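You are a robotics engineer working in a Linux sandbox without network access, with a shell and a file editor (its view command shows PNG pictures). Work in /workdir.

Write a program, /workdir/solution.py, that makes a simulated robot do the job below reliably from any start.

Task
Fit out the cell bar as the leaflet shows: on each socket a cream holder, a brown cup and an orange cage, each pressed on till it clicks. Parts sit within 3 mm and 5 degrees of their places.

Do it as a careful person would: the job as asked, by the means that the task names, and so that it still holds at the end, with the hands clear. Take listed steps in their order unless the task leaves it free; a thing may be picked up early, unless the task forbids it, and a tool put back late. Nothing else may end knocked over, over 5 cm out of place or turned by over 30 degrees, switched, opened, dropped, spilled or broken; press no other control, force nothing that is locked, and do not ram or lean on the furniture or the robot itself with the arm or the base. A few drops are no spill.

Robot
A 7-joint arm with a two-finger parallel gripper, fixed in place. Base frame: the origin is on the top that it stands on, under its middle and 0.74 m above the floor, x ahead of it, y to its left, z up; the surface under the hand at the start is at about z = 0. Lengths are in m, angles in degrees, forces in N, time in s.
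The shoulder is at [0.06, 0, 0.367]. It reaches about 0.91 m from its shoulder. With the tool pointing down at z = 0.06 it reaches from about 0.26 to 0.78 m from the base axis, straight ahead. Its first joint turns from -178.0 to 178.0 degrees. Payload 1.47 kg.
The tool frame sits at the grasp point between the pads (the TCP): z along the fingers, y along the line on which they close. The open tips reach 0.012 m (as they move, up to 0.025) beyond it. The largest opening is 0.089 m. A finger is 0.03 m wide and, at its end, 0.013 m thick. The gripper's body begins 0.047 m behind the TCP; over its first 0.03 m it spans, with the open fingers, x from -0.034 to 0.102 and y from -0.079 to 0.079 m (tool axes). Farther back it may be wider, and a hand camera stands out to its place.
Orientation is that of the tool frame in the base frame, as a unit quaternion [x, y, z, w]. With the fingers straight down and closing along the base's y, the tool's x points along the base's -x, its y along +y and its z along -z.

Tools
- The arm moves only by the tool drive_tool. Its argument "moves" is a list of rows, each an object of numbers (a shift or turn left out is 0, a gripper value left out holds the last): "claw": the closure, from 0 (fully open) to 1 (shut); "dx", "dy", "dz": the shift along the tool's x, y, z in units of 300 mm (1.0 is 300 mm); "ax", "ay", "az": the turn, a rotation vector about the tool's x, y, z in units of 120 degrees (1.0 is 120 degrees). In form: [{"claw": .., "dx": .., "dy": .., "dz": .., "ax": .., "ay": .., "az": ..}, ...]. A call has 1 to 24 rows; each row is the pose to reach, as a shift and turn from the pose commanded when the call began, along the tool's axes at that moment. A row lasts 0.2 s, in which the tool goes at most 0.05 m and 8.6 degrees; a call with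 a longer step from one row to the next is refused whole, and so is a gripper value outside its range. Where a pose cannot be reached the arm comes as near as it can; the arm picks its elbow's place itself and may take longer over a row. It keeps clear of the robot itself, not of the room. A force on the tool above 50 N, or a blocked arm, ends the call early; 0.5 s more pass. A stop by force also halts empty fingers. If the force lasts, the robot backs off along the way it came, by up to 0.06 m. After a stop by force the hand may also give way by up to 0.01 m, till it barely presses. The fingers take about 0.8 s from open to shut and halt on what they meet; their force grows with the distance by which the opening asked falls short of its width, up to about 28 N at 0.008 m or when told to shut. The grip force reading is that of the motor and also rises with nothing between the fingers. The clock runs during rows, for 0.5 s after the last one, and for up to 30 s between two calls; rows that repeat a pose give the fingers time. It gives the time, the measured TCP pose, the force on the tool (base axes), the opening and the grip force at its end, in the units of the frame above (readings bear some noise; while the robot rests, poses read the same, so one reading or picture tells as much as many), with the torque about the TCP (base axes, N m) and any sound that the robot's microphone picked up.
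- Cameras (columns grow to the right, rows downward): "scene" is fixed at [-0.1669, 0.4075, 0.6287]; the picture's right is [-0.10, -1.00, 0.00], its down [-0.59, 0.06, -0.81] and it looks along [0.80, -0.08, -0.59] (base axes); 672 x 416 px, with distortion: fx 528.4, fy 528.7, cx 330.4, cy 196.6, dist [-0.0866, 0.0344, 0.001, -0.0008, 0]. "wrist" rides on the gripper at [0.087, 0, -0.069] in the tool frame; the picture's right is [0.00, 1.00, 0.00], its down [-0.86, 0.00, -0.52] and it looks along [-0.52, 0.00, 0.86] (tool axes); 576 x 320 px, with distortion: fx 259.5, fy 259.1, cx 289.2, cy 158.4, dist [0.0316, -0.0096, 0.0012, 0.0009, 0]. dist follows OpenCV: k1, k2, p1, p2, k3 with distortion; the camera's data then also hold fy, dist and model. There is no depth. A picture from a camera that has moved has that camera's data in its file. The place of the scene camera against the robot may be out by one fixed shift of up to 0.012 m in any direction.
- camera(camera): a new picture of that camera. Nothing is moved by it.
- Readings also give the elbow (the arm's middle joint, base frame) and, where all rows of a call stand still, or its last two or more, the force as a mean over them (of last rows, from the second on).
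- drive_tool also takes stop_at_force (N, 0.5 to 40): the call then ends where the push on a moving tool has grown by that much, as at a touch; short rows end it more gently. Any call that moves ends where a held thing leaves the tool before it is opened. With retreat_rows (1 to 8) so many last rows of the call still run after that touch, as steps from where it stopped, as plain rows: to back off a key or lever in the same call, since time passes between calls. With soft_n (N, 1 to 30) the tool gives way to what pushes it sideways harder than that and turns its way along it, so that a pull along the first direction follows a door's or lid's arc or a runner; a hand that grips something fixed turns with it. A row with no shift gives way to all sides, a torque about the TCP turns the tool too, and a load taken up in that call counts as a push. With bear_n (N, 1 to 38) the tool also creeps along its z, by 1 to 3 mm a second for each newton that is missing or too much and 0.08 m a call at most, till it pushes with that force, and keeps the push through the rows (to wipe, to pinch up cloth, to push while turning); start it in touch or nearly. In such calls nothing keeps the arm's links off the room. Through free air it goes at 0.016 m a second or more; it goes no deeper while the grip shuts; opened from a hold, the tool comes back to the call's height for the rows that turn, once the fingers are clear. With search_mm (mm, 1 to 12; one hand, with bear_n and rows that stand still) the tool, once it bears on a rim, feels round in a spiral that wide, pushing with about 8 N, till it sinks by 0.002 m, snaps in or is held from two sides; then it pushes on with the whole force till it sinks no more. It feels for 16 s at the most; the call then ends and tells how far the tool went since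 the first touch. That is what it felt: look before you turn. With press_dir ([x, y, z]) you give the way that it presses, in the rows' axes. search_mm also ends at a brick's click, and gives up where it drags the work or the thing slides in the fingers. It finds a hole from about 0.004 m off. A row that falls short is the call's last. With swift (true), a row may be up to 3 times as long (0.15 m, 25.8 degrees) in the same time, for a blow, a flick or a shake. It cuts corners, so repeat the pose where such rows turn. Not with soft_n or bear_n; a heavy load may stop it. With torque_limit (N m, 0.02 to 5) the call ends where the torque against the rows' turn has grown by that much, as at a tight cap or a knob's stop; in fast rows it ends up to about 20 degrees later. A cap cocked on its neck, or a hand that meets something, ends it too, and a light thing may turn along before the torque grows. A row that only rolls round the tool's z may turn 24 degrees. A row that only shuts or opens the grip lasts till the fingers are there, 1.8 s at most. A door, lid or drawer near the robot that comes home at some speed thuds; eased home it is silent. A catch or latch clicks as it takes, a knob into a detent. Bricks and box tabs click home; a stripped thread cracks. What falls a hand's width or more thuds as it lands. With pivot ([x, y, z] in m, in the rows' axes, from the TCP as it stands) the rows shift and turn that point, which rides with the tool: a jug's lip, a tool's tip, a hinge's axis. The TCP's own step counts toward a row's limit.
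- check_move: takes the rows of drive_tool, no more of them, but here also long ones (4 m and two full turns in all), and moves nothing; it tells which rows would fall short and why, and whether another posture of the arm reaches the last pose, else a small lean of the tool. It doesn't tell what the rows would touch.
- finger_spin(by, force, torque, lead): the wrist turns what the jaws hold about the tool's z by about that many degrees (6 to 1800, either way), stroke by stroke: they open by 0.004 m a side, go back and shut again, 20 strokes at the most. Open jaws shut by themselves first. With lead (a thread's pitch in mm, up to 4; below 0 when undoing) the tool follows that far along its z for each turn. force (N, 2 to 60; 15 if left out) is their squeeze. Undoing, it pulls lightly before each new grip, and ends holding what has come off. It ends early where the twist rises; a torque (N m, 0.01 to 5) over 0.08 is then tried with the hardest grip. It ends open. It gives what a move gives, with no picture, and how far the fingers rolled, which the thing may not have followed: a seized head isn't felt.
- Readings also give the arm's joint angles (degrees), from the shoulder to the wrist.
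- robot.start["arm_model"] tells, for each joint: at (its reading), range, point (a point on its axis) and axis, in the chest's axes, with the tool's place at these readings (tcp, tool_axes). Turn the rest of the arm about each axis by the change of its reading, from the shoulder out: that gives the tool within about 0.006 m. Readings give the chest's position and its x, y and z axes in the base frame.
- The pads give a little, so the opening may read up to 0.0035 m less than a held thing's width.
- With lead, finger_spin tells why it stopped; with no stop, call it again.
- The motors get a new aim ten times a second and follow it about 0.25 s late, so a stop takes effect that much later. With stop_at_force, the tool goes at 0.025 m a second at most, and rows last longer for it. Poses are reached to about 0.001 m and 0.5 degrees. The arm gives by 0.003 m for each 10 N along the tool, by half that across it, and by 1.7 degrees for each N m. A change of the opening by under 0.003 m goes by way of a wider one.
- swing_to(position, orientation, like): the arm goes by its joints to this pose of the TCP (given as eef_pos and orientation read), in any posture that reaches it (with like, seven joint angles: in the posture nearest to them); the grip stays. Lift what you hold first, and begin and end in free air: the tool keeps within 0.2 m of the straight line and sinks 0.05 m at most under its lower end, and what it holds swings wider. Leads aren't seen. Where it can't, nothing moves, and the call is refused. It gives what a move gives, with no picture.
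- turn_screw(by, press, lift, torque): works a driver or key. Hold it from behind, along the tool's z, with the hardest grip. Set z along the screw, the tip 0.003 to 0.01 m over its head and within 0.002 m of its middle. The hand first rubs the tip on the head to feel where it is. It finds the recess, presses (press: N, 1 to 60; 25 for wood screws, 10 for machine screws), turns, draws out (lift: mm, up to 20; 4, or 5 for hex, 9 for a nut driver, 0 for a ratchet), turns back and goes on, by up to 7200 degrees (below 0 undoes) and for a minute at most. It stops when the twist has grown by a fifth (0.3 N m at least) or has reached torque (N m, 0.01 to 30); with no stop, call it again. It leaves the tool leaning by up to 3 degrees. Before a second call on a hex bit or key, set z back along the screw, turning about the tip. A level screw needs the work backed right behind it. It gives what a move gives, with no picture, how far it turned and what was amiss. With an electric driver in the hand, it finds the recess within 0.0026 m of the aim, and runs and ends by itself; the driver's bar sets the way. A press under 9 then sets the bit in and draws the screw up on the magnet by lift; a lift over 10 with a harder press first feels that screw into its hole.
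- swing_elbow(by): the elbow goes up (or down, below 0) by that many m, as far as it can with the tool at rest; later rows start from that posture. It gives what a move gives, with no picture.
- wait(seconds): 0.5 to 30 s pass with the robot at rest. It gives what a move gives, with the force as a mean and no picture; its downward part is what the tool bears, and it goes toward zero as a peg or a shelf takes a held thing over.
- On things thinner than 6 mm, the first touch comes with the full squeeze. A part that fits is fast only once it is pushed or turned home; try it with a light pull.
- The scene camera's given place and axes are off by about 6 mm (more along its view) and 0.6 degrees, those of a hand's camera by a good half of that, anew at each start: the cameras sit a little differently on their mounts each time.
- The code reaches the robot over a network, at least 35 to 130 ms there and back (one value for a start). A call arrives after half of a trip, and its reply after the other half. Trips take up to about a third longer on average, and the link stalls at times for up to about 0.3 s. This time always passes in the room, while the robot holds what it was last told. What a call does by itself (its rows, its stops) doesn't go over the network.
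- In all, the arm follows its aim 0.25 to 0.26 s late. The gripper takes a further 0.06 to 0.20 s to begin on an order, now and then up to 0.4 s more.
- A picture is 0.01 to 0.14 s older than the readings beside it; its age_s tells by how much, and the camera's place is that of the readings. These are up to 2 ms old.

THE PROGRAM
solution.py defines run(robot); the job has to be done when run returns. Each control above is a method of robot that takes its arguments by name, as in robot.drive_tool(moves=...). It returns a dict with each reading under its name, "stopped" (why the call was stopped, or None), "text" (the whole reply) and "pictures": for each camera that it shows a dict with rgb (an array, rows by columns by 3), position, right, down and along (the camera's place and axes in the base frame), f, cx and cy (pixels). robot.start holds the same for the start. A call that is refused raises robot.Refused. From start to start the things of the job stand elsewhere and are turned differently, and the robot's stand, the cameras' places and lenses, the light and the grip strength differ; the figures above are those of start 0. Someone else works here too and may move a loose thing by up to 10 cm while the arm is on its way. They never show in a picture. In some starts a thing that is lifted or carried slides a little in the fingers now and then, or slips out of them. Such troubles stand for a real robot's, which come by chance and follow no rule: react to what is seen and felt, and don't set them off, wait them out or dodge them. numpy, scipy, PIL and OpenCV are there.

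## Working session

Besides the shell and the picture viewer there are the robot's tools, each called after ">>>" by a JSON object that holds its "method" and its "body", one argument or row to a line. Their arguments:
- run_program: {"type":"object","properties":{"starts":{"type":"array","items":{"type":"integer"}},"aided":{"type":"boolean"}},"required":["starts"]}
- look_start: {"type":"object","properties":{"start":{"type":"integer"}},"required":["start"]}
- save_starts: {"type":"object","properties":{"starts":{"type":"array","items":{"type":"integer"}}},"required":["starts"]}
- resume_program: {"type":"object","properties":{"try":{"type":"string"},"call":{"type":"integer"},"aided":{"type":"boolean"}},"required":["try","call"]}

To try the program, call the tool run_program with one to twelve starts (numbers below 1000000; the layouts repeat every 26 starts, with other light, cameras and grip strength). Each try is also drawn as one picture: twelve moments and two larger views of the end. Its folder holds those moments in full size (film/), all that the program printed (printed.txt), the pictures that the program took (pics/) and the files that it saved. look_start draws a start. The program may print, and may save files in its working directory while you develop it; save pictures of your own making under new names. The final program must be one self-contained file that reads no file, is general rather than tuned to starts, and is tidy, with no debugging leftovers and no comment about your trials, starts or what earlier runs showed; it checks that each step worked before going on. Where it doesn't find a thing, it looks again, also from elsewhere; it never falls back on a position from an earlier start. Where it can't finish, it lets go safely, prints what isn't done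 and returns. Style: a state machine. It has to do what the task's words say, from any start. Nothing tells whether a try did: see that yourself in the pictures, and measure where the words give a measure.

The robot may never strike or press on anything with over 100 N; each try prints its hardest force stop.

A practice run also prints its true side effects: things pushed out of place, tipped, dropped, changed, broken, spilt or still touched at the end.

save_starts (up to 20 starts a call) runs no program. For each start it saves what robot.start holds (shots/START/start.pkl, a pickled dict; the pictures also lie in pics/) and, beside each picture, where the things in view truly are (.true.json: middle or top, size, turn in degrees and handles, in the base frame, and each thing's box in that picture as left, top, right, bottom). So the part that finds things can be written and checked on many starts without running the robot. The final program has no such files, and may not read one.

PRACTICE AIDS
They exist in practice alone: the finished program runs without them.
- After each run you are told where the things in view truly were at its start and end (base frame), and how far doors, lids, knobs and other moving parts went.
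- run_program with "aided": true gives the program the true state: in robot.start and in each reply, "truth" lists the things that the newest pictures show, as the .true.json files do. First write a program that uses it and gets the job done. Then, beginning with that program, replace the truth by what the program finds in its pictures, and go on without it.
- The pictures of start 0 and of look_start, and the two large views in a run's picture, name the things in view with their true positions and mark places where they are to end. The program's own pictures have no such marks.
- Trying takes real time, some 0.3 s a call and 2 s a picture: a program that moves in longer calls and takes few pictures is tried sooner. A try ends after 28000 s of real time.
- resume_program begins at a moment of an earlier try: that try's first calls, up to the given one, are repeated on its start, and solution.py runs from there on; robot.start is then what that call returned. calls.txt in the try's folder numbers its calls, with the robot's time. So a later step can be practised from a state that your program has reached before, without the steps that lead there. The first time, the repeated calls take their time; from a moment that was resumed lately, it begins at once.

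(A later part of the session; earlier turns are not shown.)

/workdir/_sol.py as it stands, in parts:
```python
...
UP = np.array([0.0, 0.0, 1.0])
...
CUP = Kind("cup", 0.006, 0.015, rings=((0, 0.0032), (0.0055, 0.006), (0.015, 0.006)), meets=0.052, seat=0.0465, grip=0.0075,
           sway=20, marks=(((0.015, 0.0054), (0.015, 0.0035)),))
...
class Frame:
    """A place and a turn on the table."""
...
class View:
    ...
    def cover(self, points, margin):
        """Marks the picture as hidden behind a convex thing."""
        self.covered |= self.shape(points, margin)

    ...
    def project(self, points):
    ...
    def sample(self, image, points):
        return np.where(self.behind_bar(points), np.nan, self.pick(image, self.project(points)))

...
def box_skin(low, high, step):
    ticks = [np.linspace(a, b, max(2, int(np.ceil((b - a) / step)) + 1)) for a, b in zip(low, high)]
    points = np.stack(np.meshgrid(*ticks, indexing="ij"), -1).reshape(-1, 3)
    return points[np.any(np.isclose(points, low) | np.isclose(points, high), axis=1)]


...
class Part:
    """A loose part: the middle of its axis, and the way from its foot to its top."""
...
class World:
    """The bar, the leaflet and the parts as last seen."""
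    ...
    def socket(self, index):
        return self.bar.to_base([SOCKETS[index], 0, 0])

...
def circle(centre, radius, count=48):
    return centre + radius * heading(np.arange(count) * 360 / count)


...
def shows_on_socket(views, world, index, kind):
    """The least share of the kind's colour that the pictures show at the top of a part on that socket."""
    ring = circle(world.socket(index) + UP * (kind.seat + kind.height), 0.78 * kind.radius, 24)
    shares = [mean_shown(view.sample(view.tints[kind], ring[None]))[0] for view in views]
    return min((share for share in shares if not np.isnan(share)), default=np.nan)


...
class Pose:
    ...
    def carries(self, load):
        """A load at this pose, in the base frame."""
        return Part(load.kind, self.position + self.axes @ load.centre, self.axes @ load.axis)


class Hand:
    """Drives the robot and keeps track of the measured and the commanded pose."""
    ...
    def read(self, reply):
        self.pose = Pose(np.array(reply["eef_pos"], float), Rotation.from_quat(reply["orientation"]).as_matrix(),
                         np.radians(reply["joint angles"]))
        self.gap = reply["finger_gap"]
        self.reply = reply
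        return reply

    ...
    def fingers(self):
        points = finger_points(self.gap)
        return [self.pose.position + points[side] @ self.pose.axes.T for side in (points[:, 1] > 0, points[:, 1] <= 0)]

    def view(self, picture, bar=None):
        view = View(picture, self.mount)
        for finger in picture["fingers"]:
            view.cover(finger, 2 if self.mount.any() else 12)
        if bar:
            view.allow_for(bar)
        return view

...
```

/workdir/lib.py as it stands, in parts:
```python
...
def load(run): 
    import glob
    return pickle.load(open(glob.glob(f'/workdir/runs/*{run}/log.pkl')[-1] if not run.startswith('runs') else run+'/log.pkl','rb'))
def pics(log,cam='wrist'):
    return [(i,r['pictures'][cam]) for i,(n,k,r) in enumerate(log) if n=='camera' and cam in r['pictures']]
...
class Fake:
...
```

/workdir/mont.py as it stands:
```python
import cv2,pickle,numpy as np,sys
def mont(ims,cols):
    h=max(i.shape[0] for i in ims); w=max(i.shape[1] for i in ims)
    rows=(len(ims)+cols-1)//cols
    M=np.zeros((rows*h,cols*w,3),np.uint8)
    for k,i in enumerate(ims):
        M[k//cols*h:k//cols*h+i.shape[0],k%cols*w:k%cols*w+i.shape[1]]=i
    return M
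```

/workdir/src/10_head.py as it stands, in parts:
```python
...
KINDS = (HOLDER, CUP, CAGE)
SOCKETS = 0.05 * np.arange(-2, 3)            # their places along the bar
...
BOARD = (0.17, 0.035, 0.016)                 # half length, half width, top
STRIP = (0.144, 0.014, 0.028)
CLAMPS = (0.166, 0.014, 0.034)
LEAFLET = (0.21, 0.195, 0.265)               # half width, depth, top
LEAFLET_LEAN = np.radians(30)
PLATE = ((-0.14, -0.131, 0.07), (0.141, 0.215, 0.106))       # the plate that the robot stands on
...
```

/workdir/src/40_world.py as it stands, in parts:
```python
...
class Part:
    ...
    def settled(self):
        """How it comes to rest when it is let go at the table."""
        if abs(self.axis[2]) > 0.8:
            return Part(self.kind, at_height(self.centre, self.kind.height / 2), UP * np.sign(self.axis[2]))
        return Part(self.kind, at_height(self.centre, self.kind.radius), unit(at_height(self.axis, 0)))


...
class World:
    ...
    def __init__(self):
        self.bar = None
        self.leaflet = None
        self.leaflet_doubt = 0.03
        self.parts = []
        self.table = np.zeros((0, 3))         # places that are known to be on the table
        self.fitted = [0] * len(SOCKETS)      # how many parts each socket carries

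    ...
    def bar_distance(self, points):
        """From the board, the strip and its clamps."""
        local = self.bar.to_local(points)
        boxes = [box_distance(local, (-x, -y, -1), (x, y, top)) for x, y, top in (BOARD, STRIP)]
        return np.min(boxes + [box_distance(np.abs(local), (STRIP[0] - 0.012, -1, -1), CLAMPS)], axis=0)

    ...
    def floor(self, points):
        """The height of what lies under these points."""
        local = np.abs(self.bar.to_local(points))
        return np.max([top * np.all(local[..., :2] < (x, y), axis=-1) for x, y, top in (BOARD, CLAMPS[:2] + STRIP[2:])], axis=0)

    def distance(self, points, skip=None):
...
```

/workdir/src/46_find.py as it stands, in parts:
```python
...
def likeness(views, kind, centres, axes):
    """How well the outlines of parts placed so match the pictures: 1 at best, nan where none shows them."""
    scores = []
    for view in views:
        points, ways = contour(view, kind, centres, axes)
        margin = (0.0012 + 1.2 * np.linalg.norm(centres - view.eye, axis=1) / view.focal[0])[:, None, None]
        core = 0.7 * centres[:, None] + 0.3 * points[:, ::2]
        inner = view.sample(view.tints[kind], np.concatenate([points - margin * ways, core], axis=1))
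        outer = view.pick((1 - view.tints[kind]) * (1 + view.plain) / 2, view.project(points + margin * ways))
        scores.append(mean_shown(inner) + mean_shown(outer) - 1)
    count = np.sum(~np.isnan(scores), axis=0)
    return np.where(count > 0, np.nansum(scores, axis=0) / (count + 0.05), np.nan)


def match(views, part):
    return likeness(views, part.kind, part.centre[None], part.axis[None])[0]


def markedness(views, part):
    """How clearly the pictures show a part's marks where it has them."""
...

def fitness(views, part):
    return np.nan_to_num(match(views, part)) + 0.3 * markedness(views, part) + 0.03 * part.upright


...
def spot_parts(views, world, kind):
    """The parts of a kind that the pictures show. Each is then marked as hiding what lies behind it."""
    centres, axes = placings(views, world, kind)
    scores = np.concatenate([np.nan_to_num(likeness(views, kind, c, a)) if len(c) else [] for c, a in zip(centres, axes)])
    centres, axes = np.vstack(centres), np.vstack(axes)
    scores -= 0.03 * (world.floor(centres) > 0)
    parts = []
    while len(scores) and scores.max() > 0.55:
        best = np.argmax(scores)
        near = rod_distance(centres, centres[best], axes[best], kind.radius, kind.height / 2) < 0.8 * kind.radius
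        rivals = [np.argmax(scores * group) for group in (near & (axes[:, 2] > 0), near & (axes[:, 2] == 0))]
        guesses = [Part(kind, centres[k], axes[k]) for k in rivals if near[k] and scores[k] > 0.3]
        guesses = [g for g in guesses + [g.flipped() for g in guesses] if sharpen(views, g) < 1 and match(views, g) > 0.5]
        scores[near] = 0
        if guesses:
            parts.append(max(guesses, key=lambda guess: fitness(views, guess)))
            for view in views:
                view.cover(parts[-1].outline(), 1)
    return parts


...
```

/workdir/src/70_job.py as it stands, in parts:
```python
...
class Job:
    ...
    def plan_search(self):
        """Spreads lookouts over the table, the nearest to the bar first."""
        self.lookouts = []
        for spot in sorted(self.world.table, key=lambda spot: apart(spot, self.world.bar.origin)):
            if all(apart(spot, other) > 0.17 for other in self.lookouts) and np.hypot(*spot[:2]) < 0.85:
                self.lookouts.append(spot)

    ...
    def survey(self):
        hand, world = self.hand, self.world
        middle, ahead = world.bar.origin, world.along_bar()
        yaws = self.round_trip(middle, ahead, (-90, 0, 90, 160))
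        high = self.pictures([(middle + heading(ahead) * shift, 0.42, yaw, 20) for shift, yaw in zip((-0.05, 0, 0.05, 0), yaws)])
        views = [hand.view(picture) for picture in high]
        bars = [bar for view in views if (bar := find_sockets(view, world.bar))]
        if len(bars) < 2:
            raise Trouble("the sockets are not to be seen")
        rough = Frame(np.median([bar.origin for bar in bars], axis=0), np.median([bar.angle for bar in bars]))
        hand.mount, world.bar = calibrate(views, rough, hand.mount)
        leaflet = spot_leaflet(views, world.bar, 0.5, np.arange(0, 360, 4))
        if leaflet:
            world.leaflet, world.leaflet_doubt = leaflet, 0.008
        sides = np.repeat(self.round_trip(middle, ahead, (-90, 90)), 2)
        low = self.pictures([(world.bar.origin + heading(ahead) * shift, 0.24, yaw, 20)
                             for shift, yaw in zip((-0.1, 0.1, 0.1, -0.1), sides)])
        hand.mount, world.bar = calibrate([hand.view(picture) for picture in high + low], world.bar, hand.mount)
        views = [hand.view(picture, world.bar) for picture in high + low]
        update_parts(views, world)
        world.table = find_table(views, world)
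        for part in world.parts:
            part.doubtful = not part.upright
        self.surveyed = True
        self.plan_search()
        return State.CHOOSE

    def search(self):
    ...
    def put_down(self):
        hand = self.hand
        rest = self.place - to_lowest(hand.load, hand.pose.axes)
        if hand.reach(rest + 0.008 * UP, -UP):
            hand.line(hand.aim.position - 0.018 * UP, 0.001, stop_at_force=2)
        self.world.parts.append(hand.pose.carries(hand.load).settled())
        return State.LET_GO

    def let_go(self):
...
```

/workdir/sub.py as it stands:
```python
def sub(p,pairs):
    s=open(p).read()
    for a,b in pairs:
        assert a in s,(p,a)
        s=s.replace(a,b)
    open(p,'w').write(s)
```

View /workdir/v/a.png

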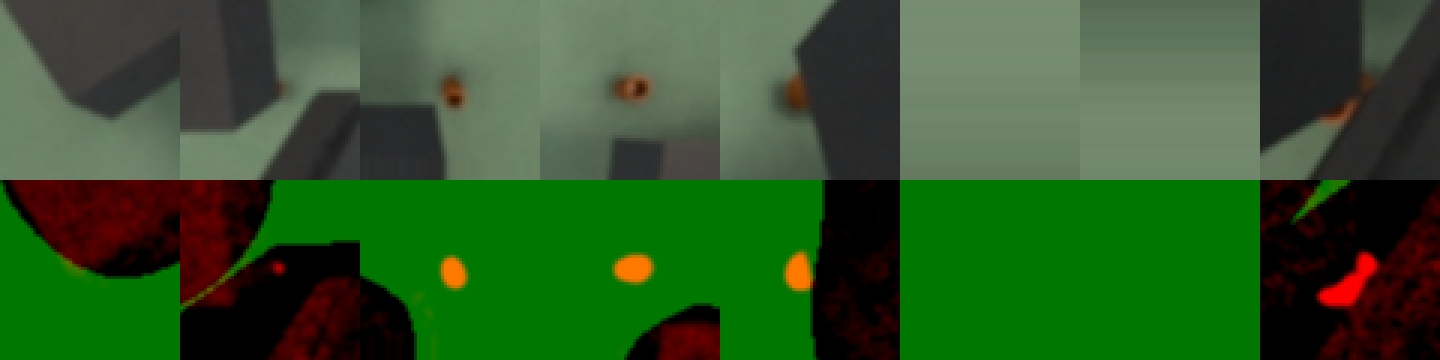

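```bash
cd /workdir && python - <<'E'
from sub import sub
sub('src/46_find.py',[('''def fitness(views, part):
    return np.nan_to_num(match(views, part)) + 0.3 * markedness(views, part) + 0.03 * part.upright
''','''def fitness(views, world, part):
    """How likely it is that a part stands or lies just so; one that has not been handled is hardly on its head."""
    odds = 0.03 if part.upright else 0 if part.lying or part.kind in world.handled else -0.15
    return np.nan_to_num(match(views, part)) + 0.3 * markedness(views, part) + odds
'''),
('fitness(views, guess)','fitness(views, world, guess)'),
('''    for view in views:
        for index in range(len(SOCKETS)):
            radius, top''','''    for view in views:
        view.cover(box_skin(*PLATE, 0.02), 2)
        for index in range(len(SOCKETS)):
            radius, top''')])
sub('src/40_world.py',[('''        self.fitted = [0]''','''        self.handled = set()                  # the kinds of which a part has been lost or put down
        self.fitted = [0]'''),
('''        return np.max([top * np.all(local[..., :2] < (x, y), axis=-1) for x, y, top in (BOARD, CLAMPS[:2] + STRIP[2:])], axis=0)
''','''        board, strip, clamps = (top * np.all(local[..., :2] < (x, y), axis=-1) for x, y, top in (BOARD, STRIP, CLAMPS))
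        return np.max([board, strip, clamps * (local[..., 0] > CLAMPED)], axis=0)
'''),
('(STRIP[0] - 0.012, -1, -1)','(CLAMPED, -1, -1)')])
sub('src/10_head.py',[('''CLAMPS = (0.166, 0.014, 0.034)
''','''CLAMPS = (0.166, 0.014, 0.034)
CLAMPED = 0.132                              # this far along the bar the clamps begin
''')])
sub('src/70_job.py',[('''            part.doubtful = not part.upright
''','''            part.doubtful = not part.upright or world.floor(part.centre) > 0
'''),
('''        self.world.parts.append(hand.pose.carries(hand.load).settled())
''','''        self.world.parts.append(hand.pose.carries(hand.load).settled())
        self.world.handled.add(hand.load.kind)
'''),
('''        self.plan_search()
        if hand.load and hand.gap > 0.002:''','''        self.plan_search()
        self.world.handled.add(KINDS[self.level])
        if hand.load and hand.gap > 0.002:''')])
E
timeout 570 python t6.py start16 start21 start3 start9 start7 start5
```

```text
007_start21 True [5, 5, 5] 15 7.6s med 1.4 []
007_start7 True [5, 5, 5] 15 7.2s med 0.9 []
008_start16 True [5, 5, 5] 15 7.9s med 0.9 []
008_start3 True [5, 5, 5] 15 7.3s med 1.4 []
008_start5 False [5, 5, 4] 15 3.1s med 1.1 []
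009_start5 True [5, 5, 5] 15 8.9s med 1.3 []
010_start16 True [5, 5, 5] 15 9.6s med 1.0 []
010_start21 True [5, 5, 5] 15 8.6s med 1.4 []
010_start7 True [5, 5, 5] 15 8.3s med 0.9 []
011_start3 True [5, 5, 5] 15 9.0s med 1.4 []
011_start9 True [5, 5, 5] 15 8.0s med 0.6 []
013_start21 True [5, 5, 5] 15 6.8s med 1.3 []
014_start16 True [5, 5, 5] 15 7.4s med 0.9 []
015_start7 True [5, 5, 5] 15 9.3s med 0.9 []
```

```bash
cd /workdir && cat src/*.py exp/rec.py > solution.py
```

```text
(no output)
```

>>> {"method": "run_program", "body": {
  "starts": [6,12,14,15,17,18]
}}

```text
start 6: the program ran to its end; ended at 374 s after 208 calls; force stops 0; side effects: none; picture: runs/017_start6/film.png
truly, at the start (base frame, m): cup holder middle [0.504, 0.123, 0.008], turned 72.0 degrees; cell cup middle [0.447, 0.296, 0.008], turned -104.0 degrees; queen cage middle [0.702, 0.346, 0.034], turned 158.0 degrees; cup holder middle [0.202, 0.215, 0.008], turned -87.0 degrees; cell cup middle [0.364, 0.353, 0.008], turned -167.0 degrees; queen cage middle [0.713, 0.186, 0.034], turned -140.0 degrees; cup holder middle [0.378, 0.173, 0.008], turned 165.0 degrees; cell cup middle [0.687, 0.089, 0.008], turned -109.0 degrees; queen cage middle [0.501, 0.344, 0.034], turned -142.0 degrees; cup holder middle [0.614, 0.361, 0.008], turned 91.0 degrees; cell cup middle [0.671, 0.202, 0.008], turned 177.0 degrees; queen cage middle [0.365, 0.119, 0.034], turned 157.0 degrees; cup holder middle [0.676, 0.294, 0.008], turned 35.0 degrees; cell cup middle [0.304, 0.115, 0.008], turned -20.0 degrees; queen cage middle [0.422, 0.34, 0.034], turned -54.0 degrees; cell bar leaflet middle [0.504, -0.113, 0.133], turned -179.0 degrees
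truly, at the end (base frame, m): cup holder middle [0.34, 0.225, 0.044], turned -178.0 degrees; cell cup middle [0.49, 0.225, 0.054], turned -114.0 degrees; queen cage middle [0.702, 0.346, 0.034], turned 158.0 degrees; cup holder middle [0.49, 0.225, 0.044], turned -114.0 degrees; cell cup middle [0.39, 0.225, 0.054], turned 173.0 degrees; queen cage middle [0.713, 0.186, 0.034], turned -140.0 degrees; cup holder middle [0.54, 0.225, 0.044], turned 93.0 degrees; cell cup middle [0.34, 0.225, 0.054], turned -69.0 degrees; queen cage middle [0.501, 0.344, 0.034], turned -142.0 degrees; cup holder middle [0.39, 0.225, 0.044], turned 91.0 degrees; cell cup middle [0.44, 0.225, 0.054], turned -174.0 degrees; queen cage middle [0.365, 0.119, 0.034], turned 157.0 degrees; cup holder middle [0.44, 0.225, 0.044], turned 15.0 degrees; cell cup middle [0.54, 0.225, 0.054], turned -20.0 degrees; queen cage middle [0.422, 0.34, 0.034], turned -54.0 degrees; wedge block middle [-0.18, 0.255, 0.025], turned 180.0 degrees
INSPECT: cup 1 is not on its socket
Not done: cup 1, cage 1, cage 2, cage 3, cage 4, cage 5
real 355 s cpu 36 s

start 12: the program ran to its end; ended at 349 s after 203 calls; force stops 0; side effects: none; picture: runs/017_start12/film.png
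truly, at the start (base frame, m): cup holder middle [0.219, 0.158, 0.008], turned 118.0 degrees; cell cup middle [0.593, 0.125, 0.008], turned 99.0 degrees; queen cage middle [0.374, -0.083, 0.034], turned -16.0 degrees; cup holder middle [0.384, 0.188, 0.008], turned 164.0 degrees; cell cup middle [0.31, 0.147, 0.008], turned -26.0 degrees; queen cage middle [0.438, 0.173, 0.034], turned -123.0 degrees; cup holder middle [0.328, 0.196, 0.008], turned -114.0 degrees; cell cup middle [0.683, 0.229, 0.008], turned -103.0 degrees; queen cage middle [0.721, 0.135, 0.034], turned -127.0 degrees; cup holder middle [0.478, -0.074, 0.008], turned -96.0 degrees; cell cup middle [0.546, 0.004, 0.008], turned -125.0 degrees; queen cage middle [0.202, 0.095, 0.034], turned -1.0 degrees; cup holder middle [0.537, 0.19, 0.008], turned 8.0 degrees; cell cup middle [0.498, 0.167, 0.008], turned 143.0 degrees; queen cage middle [0.326, -0.008, 0.034], turned 28.0 degrees
truly, at the end (base frame, m): cup holder middle [0.54, 0.075, 0.044], turned 88.0 degrees; cell cup middle [0.54, 0.075, 0.054], turned 99.0 degrees; queen cage middle [0.374, -0.083, 0.034], turned -16.0 degrees; cup holder middle [0.49, 0.075, 0.044], turned 145.0 degrees; cell cup middle [0.34, 0.075, 0.054], turned -36.0 degrees; queen cage middle [0.438, 0.173, 0.034], turned -123.0 degrees; cup holder middle [0.34, 0.075, 0.044], turned 96.0 degrees; cell cup middle [0.39, 0.075, 0.054], turned -113.0 degrees; queen cage middle [0.721, 0.135, 0.034], turned -127.0 degrees; cup holder middle [0.44, 0.075, 0.044], turned -75.0 degrees; cell cup middle [0.44, 0.075, 0.054], turned -114.0 degrees; queen cage middle [0.202, 0.095, 0.034], turned -1.0 degrees; cup holder middle [0.39, 0.075, 0.044], turned -2.0 degrees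; cell cup middle [0.49, 0.075, 0.054], turned 123.0 degrees; queen cage middle [0.326, -0.008, 0.034], turned 28.0 degrees
INSPECT: cup 1 is not on its socket
Not done: cup 1, cage 1, cage 2, cage 3, cage 4, cage 5
real 360 s cpu 39 s

start 14: the program ran to its end; ended at 400 s after 227 calls; force stops 0; side effects: none; picture: runs/017_start14/film.png
truly, at the start (base frame, m): cup holder middle [0.687, 0.163, 0.008], turned -154.0 degrees; cell cup middle [0.583, -0.006, 0.008], turned 119.0 degrees; queen cage middle [0.593, 0.041, 0.034], turned 2.0 degrees; cup holder middle [0.309, 0.192, 0.008], turned 22.0 degrees; cell cup middle [0.417, -0.038, 0.008], turned 158.0 degrees; queen cage middle [0.223, 0.003, 0.034], turned -115.0 degrees; cup holder middle [0.468, 0.24, 0.008], turned -46.0 degrees; cell cup middle [0.277, 0.015, 0.008], turned 141.0 degrees; queen cage middle [0.52, 0.075, 0.034], turned -20.0 degrees; cup holder middle [0.478, 0.197, 0.008], turned -2.0 degrees; cell cup middle [0.375, 0.229, 0.008], turned 142.0 degrees; queen cage middle [0.393, 0.017, 0.034], turned -63.0 degrees; cup holder middle [0.583, 0.196, 0.008], turned -108.0 degrees; cell cup middle [0.538, 0.233, 0.008], turned -87.0 degrees; queen cage middle [0.447, 0.003, 0.034], turned 95.0 degrees; cell bar leaflet middle [0.442, -0.2, 0.133], turned 170.0 degrees
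truly, at the end (base frame, m): cup holder middle [0.34, 0.125, 0.044], turned 86.0 degrees; cell cup middle [0.34, 0.125, 0.054], turned 150.0 degrees; queen cage middle [0.593, 0.041, 0.034], turned 2.0 degrees; cup holder middle [0.54, 0.125, 0.044], turned 3.0 degrees; cell cup middle [0.49, 0.125, 0.054], turned 177.0 degrees; queen cage middle [0.223, 0.003, 0.034], turned -115.0 degrees; cup holder middle [0.39, 0.125, 0.044], turned -41.0 degrees; cell cup middle [0.541, 0.125, 0.054], turned 142.0 degrees; queen cage middle [0.52, 0.075, 0.034], turned -20.0 degrees; cup holder middle [0.49, 0.125, 0.044], turned -12.0 degrees; cell cup middle [0.44, 0.125, 0.054], turned 122.0 degrees; queen cage middle [0.393, 0.017, 0.034], turned -63.0 degrees; cup holder middle [0.44, 0.125, 0.044], turned -117.0 degrees; cell cup middle [0.39, 0.125, 0.054], turned -87.0 degrees; queen cage middle [0.447, 0.003, 0.034], turned 95.0 degrees; cell bar leaflet middle [0.442, -0.2, 0.133], turned 170.0 degrees
TAKE: the fingers closed to 0.0 mm, which does not fit the holder
INSPECT: cup 1 is not on its socket
Not done: cup 1, cage 1, cage 2, cage 3, cage 4, cage 5
real 375 s cpu 43 s

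start 15: the program ran to its end; ended at 765 s after 479 calls; force stops 0; side effects: none; picture: runs/017_start15/film.png
truly, at the start (base frame, m): cup holder middle [0.416, -0.106, 0.008], turned 111.0 degrees; cell cup middle [0.437, 0.128, 0.008], turned -47.0 degrees; queen cage middle [0.498, 0.124, 0.034], turned 163.0 degrees; cup holder middle [0.291, 0.121, 0.008], turned 39.0 degrees; cell cup middle [0.383, 0.105, 0.008], turned 100.0 degrees; queen cage middle [0.362, -0.097, 0.034], turned -180.0 degrees; cup holder middle [0.239, 0.117, 0.008], turned 101.0 degrees; cell cup middle [0.255, -0.067, 0.008], turned -155.0 degrees; queen cage middle [0.309, 0.167, 0.034], turned -85.0 degrees; cup holder middle [0.552, 0.167, 0.008], turned 119.0 degrees; cell cup middle [0.306, 0.079, 0.008], turned -83.0 degrees; queen cage middle [0.207, -0.113, 0.034], turned 61.0 degrees; cup holder middle [0.576, 0.112, 0.008], turned -36.0 degrees; cell cup middle [0.205, 0.171, 0.008], turned -16.0 degrees; queen cage middle [0.169, -0.01, 0.034], turned -107.0 degrees
truly, at the end (base frame, m): cup holder middle [0.39, 0.025, 0.044], turned 131.0 degrees; queen cage middle [0.498, 0.124, 0.034], turned 163.0 degrees; cup holder middle [0.44, 0.025, 0.044], turned 19.0 degrees; queen cage middle [0.362, -0.097, 0.034], turned -180.0 degrees; cup holder middle [0.49, 0.025, 0.044], turned 51.0 degrees; cell cup middle [0.49, 0.025, 0.054], turned -125.0 degrees; queen cage middle [0.309, 0.167, 0.034], turned -85.0 degrees; queen cage middle [0.207, -0.113, 0.034], turned 61.0 degrees; cell cup middle [0.44, 0.025, 0.054], turned -55.0 degrees; queen cage middle [0.169, -0.01, 0.034], turned -107.0 degrees
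INSPECT: cup 1 is not on its socket
SEARCH: there is no clear way for the arm
SEARCH: there is no clear way for the arm
SEARCH: there is no clear way for the arm
SEARCH: there is no clear way for the arm
SEARCH: there is no clear way for the arm
SEARCH: there is no clear way for the arm
SEARCH: there is no clear way for the arm
SEARCH: there is no clear way for the arm
SEARCH: there is no clear way for the arm
SEARCH: there is no clear way for the arm
SEARCH: there is no clear way for the arm
Not done: cup 1, cage 1, cage 2, cage 3, cage 4, cage 5
real 697 s cpu 78 s

start 17: the program ran to its end; ended at 414 s after 242 calls; force stops 0; side effects: none; picture: runs/017_start17/film.png
truly, at the start (base frame, m): cup holder middle [0.49, -0.177, 0.008], turned -172.0 degrees; cell cup middle [0.305, 0.062, 0.008], turned 121.0 degrees; queen cage middle [0.533, 0.081, 0.034], turned 180.0 degrees; cup holder middle [0.579, -0.15, 0.008], turned -18.0 degrees; cell cup middle [0.37, -0.11, 0.008], turned -41.0 degrees; queen cage middle [0.337, 0.141, 0.034], turned 102.0 degrees; cup holder middle [0.309, -0.098, 0.008], turned 62.0 degrees; cell cup middle [0.662, 0.039, 0.008], turned -149.0 degrees; queen cage middle [0.649, -0.064, 0.034], turned -108.0 degrees; cup holder middle [0.292, 0.112, 0.008], turned -37.0 degrees; cell cup middle [0.464, -0.105, 0.008], turned -23.0 degrees; queen cage middle [0.367, 0.043, 0.034], turned -128.0 degrees; cup holder middle [0.424, -0.094, 0.008], turned -169.0 degrees; cell cup middle [0.209, -0.109, 0.008], turned -172.0 degrees; queen cage middle [0.221, -0.176, 0.034], turned 97.0 degrees; cell bar leaflet middle [0.466, -0.364, 0.133], turned -169.0 degrees
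truly, at the end (base frame, m): cup holder middle [0.34, -0.025, 0.044], turned -161.0 degrees; cell cup middle [0.44, -0.025, 0.054], turned 100.0 degrees; queen cage middle [0.533, 0.081, 0.034], turned 180.0 degrees; cup holder middle [0.29, -0.025, 0.044], turned 132.0 degrees; cell cup middle [0.34, -0.025, 0.054], turned -32.0 degrees; queen cage middle [0.337, 0.141, 0.034], turned 102.0 degrees; cup holder middle [0.39, -0.025, 0.044], turned 73.0 degrees; cell cup middle [0.29, -0.025, 0.054], turned -29.0 degrees; queen cage middle [0.649, -0.064, 0.034], turned -108.0 degrees; cup holder middle [0.49, -0.025, 0.044], turned -97.0 degrees; cell cup middle [0.39, -0.025, 0.054], turned -13.0 degrees; queen cage middle [0.367, 0.043, 0.034], turned -128.0 degrees; cup holder middle [0.44, -0.025, 0.044], turned -149.0 degrees; cell cup middle [0.49, -0.025, 0.054], turned -172.0 degrees; queen cage middle [0.221, -0.176, 0.034], turned 97.0 degrees
TAKE: the fingers closed to 0.1 mm, which does not fit the holder
INSPECT: cup 1 is not on its socket
Not done: cup 1, cage 1, cage 2, cage 3, cage 4, cage 5
real 405 s cpu 45 s

start 18: the program ran to its end; ended at 360 s after 203 calls; force stops 0; side effects: none; picture: runs/017_start18/film.png
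truly, at the start (base frame, m): cup holder middle [0.603, -0.177, 0.008], turned 44.0 degrees; cell cup middle [0.625, 0.109, 0.008], turned -131.0 degrees; queen cage middle [0.211, -0.04, 0.034], turned -145.0 degrees; cup holder middle [0.465, 0.114, 0.008], turned 139.0 degrees; cell cup middle [0.696, 0.082, 0.008], turned 52.0 degrees; queen cage middle [0.654, -0.066, 0.034], turned 41.0 degrees; cup holder middle [0.404, 0.081, 0.008], turned 140.0 degrees; cell cup middle [0.541, 0.107, 0.008], turned -37.0 degrees; queen cage middle [0.263, -0.133, 0.034], turned -145.0 degrees; cup holder middle [0.419, -0.169, 0.008], turned -166.0 degrees; cell cup middle [0.454, -0.192, 0.008], turned 158.0 degrees; queen cage middle [0.346, -0.185, 0.034], turned -56.0 degrees; cup holder middle [0.422, 0.146, 0.008], turned -137.0 degrees; cell cup middle [0.201, 0.102, 0.008], turned -132.0 degrees; queen cage middle [0.257, 0.05, 0.034], turned -161.0 degrees; cell bar leaflet middle [0.409, -0.355, 0.133], turned -175.0 degrees
truly, at the end (base frame, m): cup holder middle [0.49, -0.025, 0.044], turned 64.0 degrees; cell cup middle [0.44, -0.025, 0.054], turned -141.0 degrees; queen cage middle [0.211, -0.04, 0.034], turned -145.0 degrees; cup holder middle [0.34, -0.025, 0.044], turned -122.0 degrees; cell cup middle [0.34, -0.025, 0.054], turned 52.0 degrees; queen cage middle [0.654, -0.066, 0.034], turned 41.0 degrees; cup holder middle [0.39, -0.025, 0.044], turned 120.0 degrees; cell cup middle [0.49, -0.025, 0.054], turned -57.0 degrees; queen cage middle [0.263, -0.133, 0.034], turned -145.0 degrees; cup holder middle [0.54, -0.025, 0.044], turned -147.0 degrees; cell cup middle [0.39, -0.025, 0.054], turned 177.0 degrees; queen cage middle [0.346,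 -0.185, 0.034], turned -56.0 degrees; cup holder middle [0.44, -0.025, 0.044], turned -167.0 degrees; cell cup middle [0.54, -0.025, 0.054], turned -172.0 degrees; queen cage middle [0.257, 0.05, 0.034], turned -161.0 degrees; cell bar leaflet middle [0.409, -0.355, 0.133], turned -175.0 degrees
INSPECT: cup 1 is not on its socket
Not done: cup 1, cage 1, cage 2, cage 3, cage 4, cage 5
real 359 s cpu 39 s
```

```bash
cd /workdir && cat > t20.py <<'E'
from lib import *
def states(d): return pickle.load(open(d+'/states.pkl','rb'))
def world_of(st):
    w=World(); w.bar=Frame(*st[3]); w.leaflet=st[4] and Frame(*st[4]); w.leaflet_doubt=.008; w.fitted=list(st[5])
    w.parts=[Part(KINDS[k],c,a,d,s) for k,c,a,d,s,_ in st[6]]
    return w
def view_at(log,i,mount,bar):
    h=Hand(Fake(log[0][2]),World()); h.mount=mount
    j=i
    while 'eef_pos' not in log[j][2]: j-=1
    h.read(log[j][2]); v=h.view(dict(log[i][2]['pictures']['wrist'],fingers=h.fingers()),bar); v.idx=i; return v
def sets(d,name):
    log=load(d); S=states(d)
    for st,nx in zip(S,S[1:]):
        if st[1]==name:
            w=world_of(st); yield st,w,[view_at(log,i,st[2],w.bar) for i in range(st[0],nx[0]) if log[i][0]=='camera']
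if __name__=='__main__':
  ims=[]
  for d in sorted(glob.glob('runs/017*'))+['runs/016_start11']:
    for st,w,V in sets(d,'inspect'):
        print(d,st[0],w.fitted,[[round(float(shows_on_socket(V,w,i,k)),2) for i in range(5)] for k in KINDS])
        if min(w.fitted)==2:
            v=V[0]; c=v.project(w.socket(2)+.05*UP)
            im=cv2.getRectSubPix(v.rgb,(300,50),tuple(map(float,c))); t=cv2.getRectSubPix(np.dstack([v.red*200,128+v.blue*200,v.tints[CUP]*255]).astype(np.float32),(300,50),tuple(map(float,c)))
            ims.append(cv2.resize(np.clip(np.hstack([im*1.5,t]),0,255).astype(np.uint8),None,fx=3,fy=3,interpolation=cv2.INTER_NEAREST))
  cv2.imwrite('v/a.png',np.vstack(ims)[...,::-1])
E
python t20.py; tr '#' '\n' < runs/017_start15/dbg.txt | tail -90 | cut -c1-160 | grep -v 'choose' | head -60
```

```text
runs/017_start12 87 [1, 1, 1, 1, 1] [[1.0, 1.0, 1.0, 1.0, 1.0], [0.0, 0.0, 0.0, 0.0, 0.0], [0.0, 0.0, 0.0, 0.0, 0.0]]
runs/017_start12 161 [2, 2, 2, 2, 2] [[0.4, 0.45, 0.43, 0.3, 0.37], [0.0, 0.04, 0.84, 0.94, 0.94], [0.0, 0.04, 0.12, 0.07, 0.0]]
runs/017_start14 116 [1, 1, 1, 1, 1] [[1.0, 1.0, 1.0, 1.0, 1.0], [0.0, 0.0, 0.0, 0.0, 0.0], [0.0, 0.0, 0.0, 0.0, 0.0]]
runs/017_start14 187 [2, 2, 2, 2, 2] [[0.49, 0.44, 0.48, 0.37, 0.42], [0.01, 0.01, 0.66, 0.83, 0.69], [0.0, 0.03, 0.09, 0.12, 0.0]]
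runs/017_start15 84 [1, 1, 1, 1, 1] [[1.0, 1.0, 1.0, 1.0, 1.0], [0.0, 0.0, 0.0, 0.0, 0.0], [0.01, 0.0, 0.0, 0.0, 0.0]]
runs/017_start15 154 [2, 2, 2, 2, 2] [[0.32, 0.36, 0.34, 0.25, 0.43], [0.06, 0.13, 0.81, 0.67, 0.32], [0.01, 0.08, 0.1, 0.11, 0.0]]
runs/017_start17 115 [1, 1, 1, 1, 1] [[1.0, 1.0, 1.0, 1.0, 1.0], [0.0, 0.0, 0.0, 0.0, 0.0], [0.0, 0.0, 0.0, 0.0, 0.0]]
runs/017_start17 189 [2, 2, 2, 2, 2] [[0.42, 0.43, 0.3, 0.37, 0.52], [0.1, 0.08, 0.88, 0.83, 0.64], [0.0, 0.06, 0.12, 0.07, 0.0]]
runs/017_start18 87 [1, 1, 1, 1, 1] [[1.0, 1.0, 1.0, 1.0, 1.0], [0.0, 0.0, 0.0, 0.0, 0.0], [0.01, 0.0, 0.0, 0.0, 0.0]]
runs/017_start18 158 [2, 2, 2, 2, 2] [[0.39, 0.46, 0.37, 0.37, 0.49], [0.03, 0.29, 0.88, 0.95, 0.88], [0.01, 0.07, 0.11, 0.11, 0.0]]
runs/017_start6 88 [1, 1, 1, 1, 1] [[1.0, 1.0, 1.0, 1.0, 1.0], [0.0, 0.0, 0.0, 0.0, 0.0], [0.0, 0.0, 0.0, 0.0, 0.0]]
runs/017_start6 162 [2, 2, 2, 2, 2] [[0.59, 0.55, 0.51, 0.45, 0.52], [0.06, 0.16, 0.91, 0.93, 0.92], [0.0, 0.07, 0.11, 0.12, 0.0]]
runs/016_start11 89 [1, 1, 1, 1, 1] [[1.0, 1.0, 1.0, 1.0, 1.0], [0.0, 0.0, 0.0, 0.0, 0.0], [0.01, 0.0, 0.0, 0.0, 0.0]]
runs/016_start11 165 [2, 2, 2, 2, 2] [[0.3, 0.38, 0.37, 0.33, 0.57], [0.79, 0.91, 0.8, 0.67, 0.36], [0.0, 0.12, 0.12, 0.11, 0.0]]
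runs/016_start11 236 [3, 3, 3, 3, 3] [[0.0, 0.0, 0.0, 0.0, 0.0], [1.0, 1.0, 1.0, 1.0, 1.0], [1.0, 1.0, 1.0, 1.0, 1.0]]
338 search  
342 search  
346 search  
350 search  
354 search  
358 search  
362 search SEARCH: there is no clear way for the arm

362 recover  
363 search  
367 search  
371 search  
375 search  
379 search  
383 search  
387 search  
391 search SEARCH: there is no clear way for the arm

391 recover  
392 search  
396 search  
400 search  
404 search  
408 search  
412 search  
416 search  
420 search SEARCH: there is no clear way for the arm

420 recover  
421 search  
425 search  
429 search  
433 search  
437 search  
441 search  
445 search  
449 search SEARCH: there is no clear way for the arm

449 recover  
450 search  
454 search  
458 search  
462 search  
466 search  
470 search  
474 search  
478 search SEARCH: there is no clear way for the arm

478 recover  
479 park  Not done: cup 1, cage 1, cage 2, cage 3, cage 4, cage 5
```

View /workdir/v/a.png

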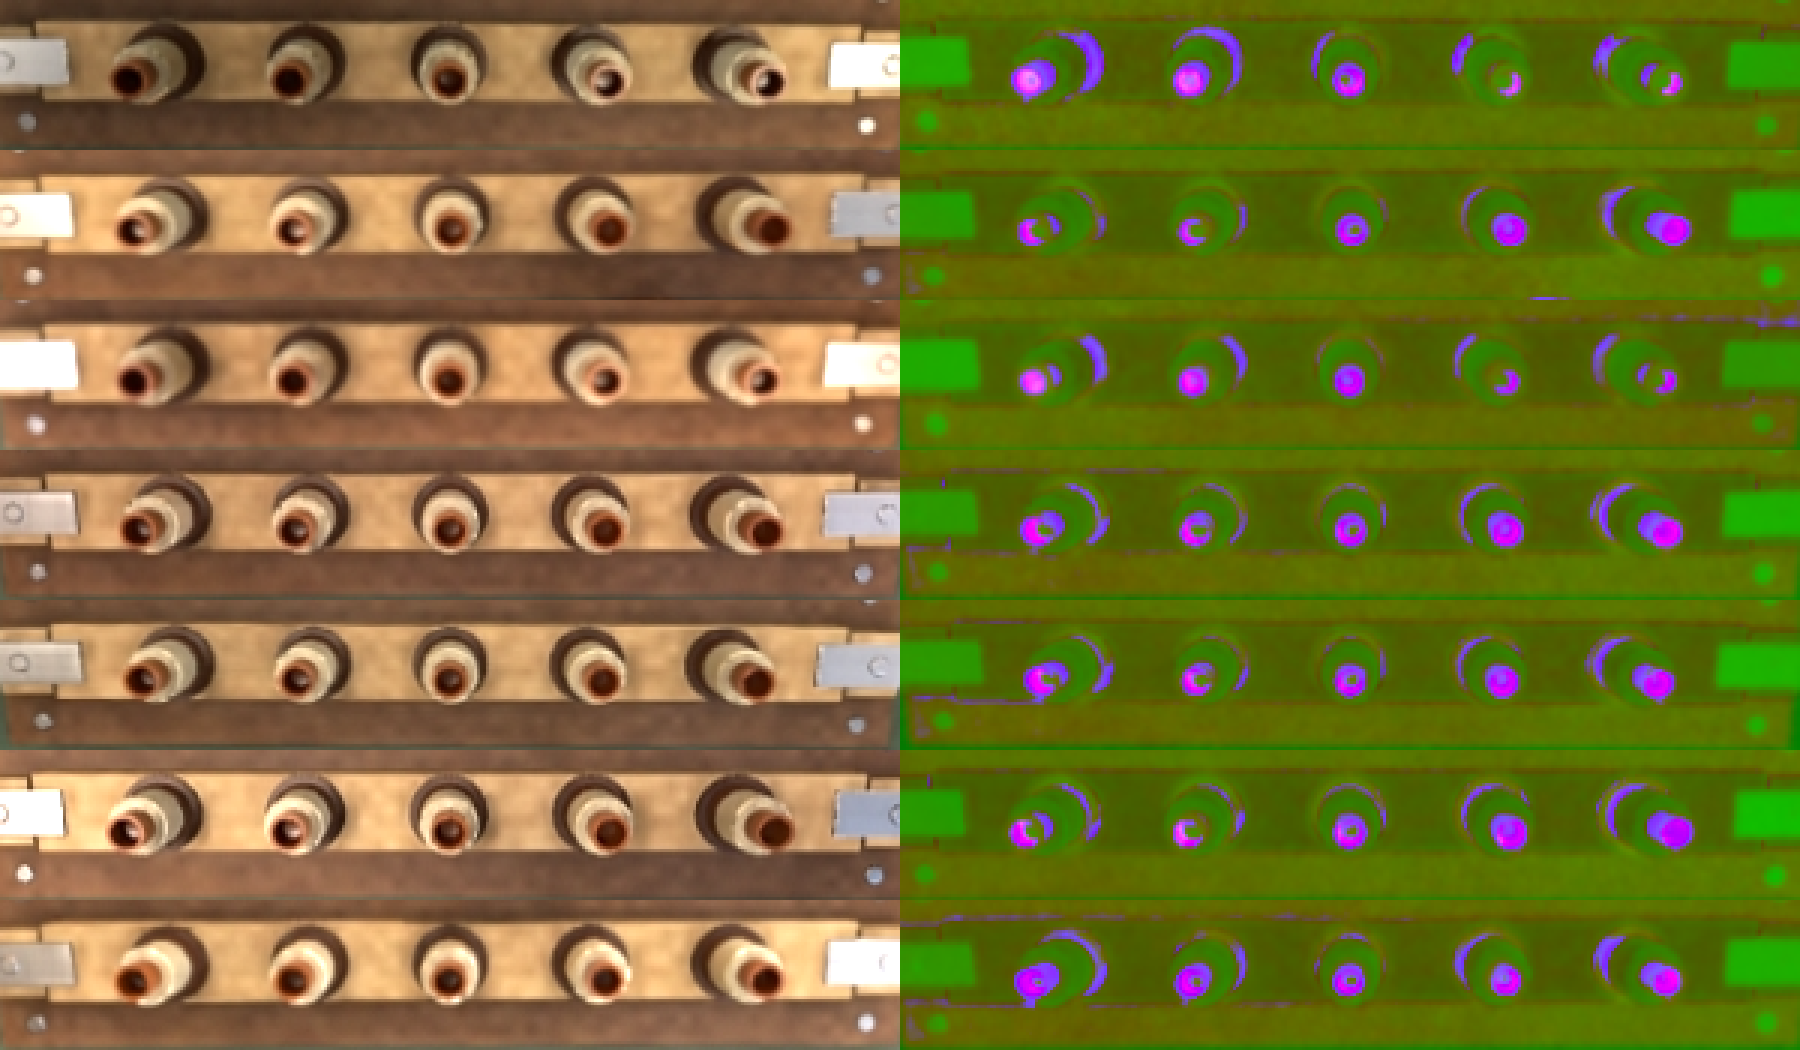

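```bash
cd /workdir && cat > t21.py <<'E'
from t20 import *
import collections
F=collections.defaultdict(list)
def feats(v,w,i,kind):
    top=w.socket(i)+UP*(kind.seat+kind.height)
    ring=circle(top,.78*kind.radius,24)[None]
    disc=np.vstack([circle(top,s*kind.radius,12) for s in (.3,.6,.85)])[None]
    f={}
    for nm,p in (('ring',ring),('disc',disc)):
        red,blue,light=(v.sample(a,p)[0] for a in (v.red,v.blue,v.light))
        f[nm+' red']=np.nanmean(red); f[nm+' red75']=np.nanpercentile(red,75); f[nm+' light']=np.nanmean(light); f[nm+' r-b']=np.nanmean(red-blue)
    return f
for d in sorted(glob.glob('runs/017*'))+['runs/016_start11']:
    S=list(sets(d,'inspect')); log=load(d)
    st,w,_=S[0]; w0=world_of(st); w0.fitted=[0]*5
    S.append((st,w0,[view_at(log,i,st[2],w.bar) for i,p in pics(log)[4:8]]))
    for st,w,V in S:
        L=min(w.fitted)
        for k,kind in enumerate(KINDS):
            if L in (k,k+1):
                for v in V:
                    for i in range(5):
                        for n,x in feats(v,w,i,kind).items(): F[kind.name,n,L>k].append(x)
for (k,n,on) in sorted(F):
    if not on: print(k,n,'bare',np.nanpercentile(F[k,n,False],[0,5,50,95,100]).round(2),'on',np.nanpercentile(F[k,n,True],[0,5,50,95,100]).round(2))
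E
python t21.py 2>&1 | grep -v Warn
```

```text
cage disc light bare [-0.56 -0.48 -0.28  0.03  0.18] on [0.14 0.15 0.2  0.3  0.31]
cage disc r-b bare [0.4  0.43 0.57 0.66 0.69] on [1.09 1.09 1.42 1.51 1.54]
cage disc red bare [0.37 0.39 0.46 0.5  0.52] on [0.61 0.61 0.65 0.67 0.68]
cage disc red75 bare [0.44 0.45 0.48 0.5  0.52] on [0.62 0.62 0.66 0.68 0.69]
cage ring light bare [-0.56 -0.51 -0.23  0.1   0.31] on [0.15 0.15 0.2  0.3  0.31]
cage ring r-b bare [0.3  0.37 0.59 0.68 0.68] on [1.1  1.11 1.42 1.53 1.57]
cage ring red bare [0.32 0.34 0.45 0.51 0.53] on [0.61 0.61 0.66 0.67 0.68]
cage ring red75 bare [0.42 0.44 0.47 0.5  0.51] on [0.63 0.63 0.66 0.68 0.68]
cup disc light bare [-0.19 -0.06  0.21  0.43  0.51] on [-1.61 -1.52 -0.95 -0.45 -0.24]
cup disc r-b bare [0.28 0.29 0.32 0.37 0.37] on [0.6  0.72 1.2  1.48 1.58]
cup disc red bare [0.26 0.26 0.27 0.28 0.29] on [0.51 0.6  0.79 0.99 1.  ]
cup disc red75 bare [0.27 0.28 0.29 0.32 0.33] on [0.63 0.71 0.97 1.23 1.27]
cup ring light bare [-0.1   0.06  0.37  0.53  0.58] on [-0.94 -0.76 -0.46  0.15  0.25]
cup ring r-b bare [0.26 0.27 0.3  0.35 0.36] on [0.42 0.45 0.93 1.1  1.14]
cup ring red bare [0.25 0.25 0.27 0.29 0.29] on [0.41 0.44 0.65 0.74 0.76]
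cup ring red75 bare [0.27 0.27 0.29 0.31 0.32] on [0.43 0.48 0.7  0.82 0.92]
holder disc light bare [-0.83 -0.77 -0.07  0.41  0.58] on [-0.13  0.04  0.35  0.54  0.55]
holder disc r-b bare [0.42 0.47 0.54 0.63 0.67] on [0.26 0.27 0.29 0.34 0.37]
holder disc red bare [0.36 0.37 0.43 0.53 0.56] on [0.25 0.25 0.27 0.28 0.28]
holder disc red75 bare [0.35 0.37 0.46 0.56 0.58] on [0.27 0.27 0.29 0.32 0.33]
holder ring light bare [-0.96 -0.81 -0.09  0.35  0.49] on [0.34 0.49 0.67 0.8  0.84]
holder ring r-b bare [0.37 0.46 0.56 0.65 0.71] on [0.21 0.22 0.25 0.27 0.27]
holder ring red bare [0.37 0.38 0.43 0.53 0.57] on [0.24 0.24 0.25 0.26 0.26]
holder ring red75 bare [0.36 0.39 0.48 0.57 0.59] on [0.24 0.24 0.25 0.26 0.27]
```

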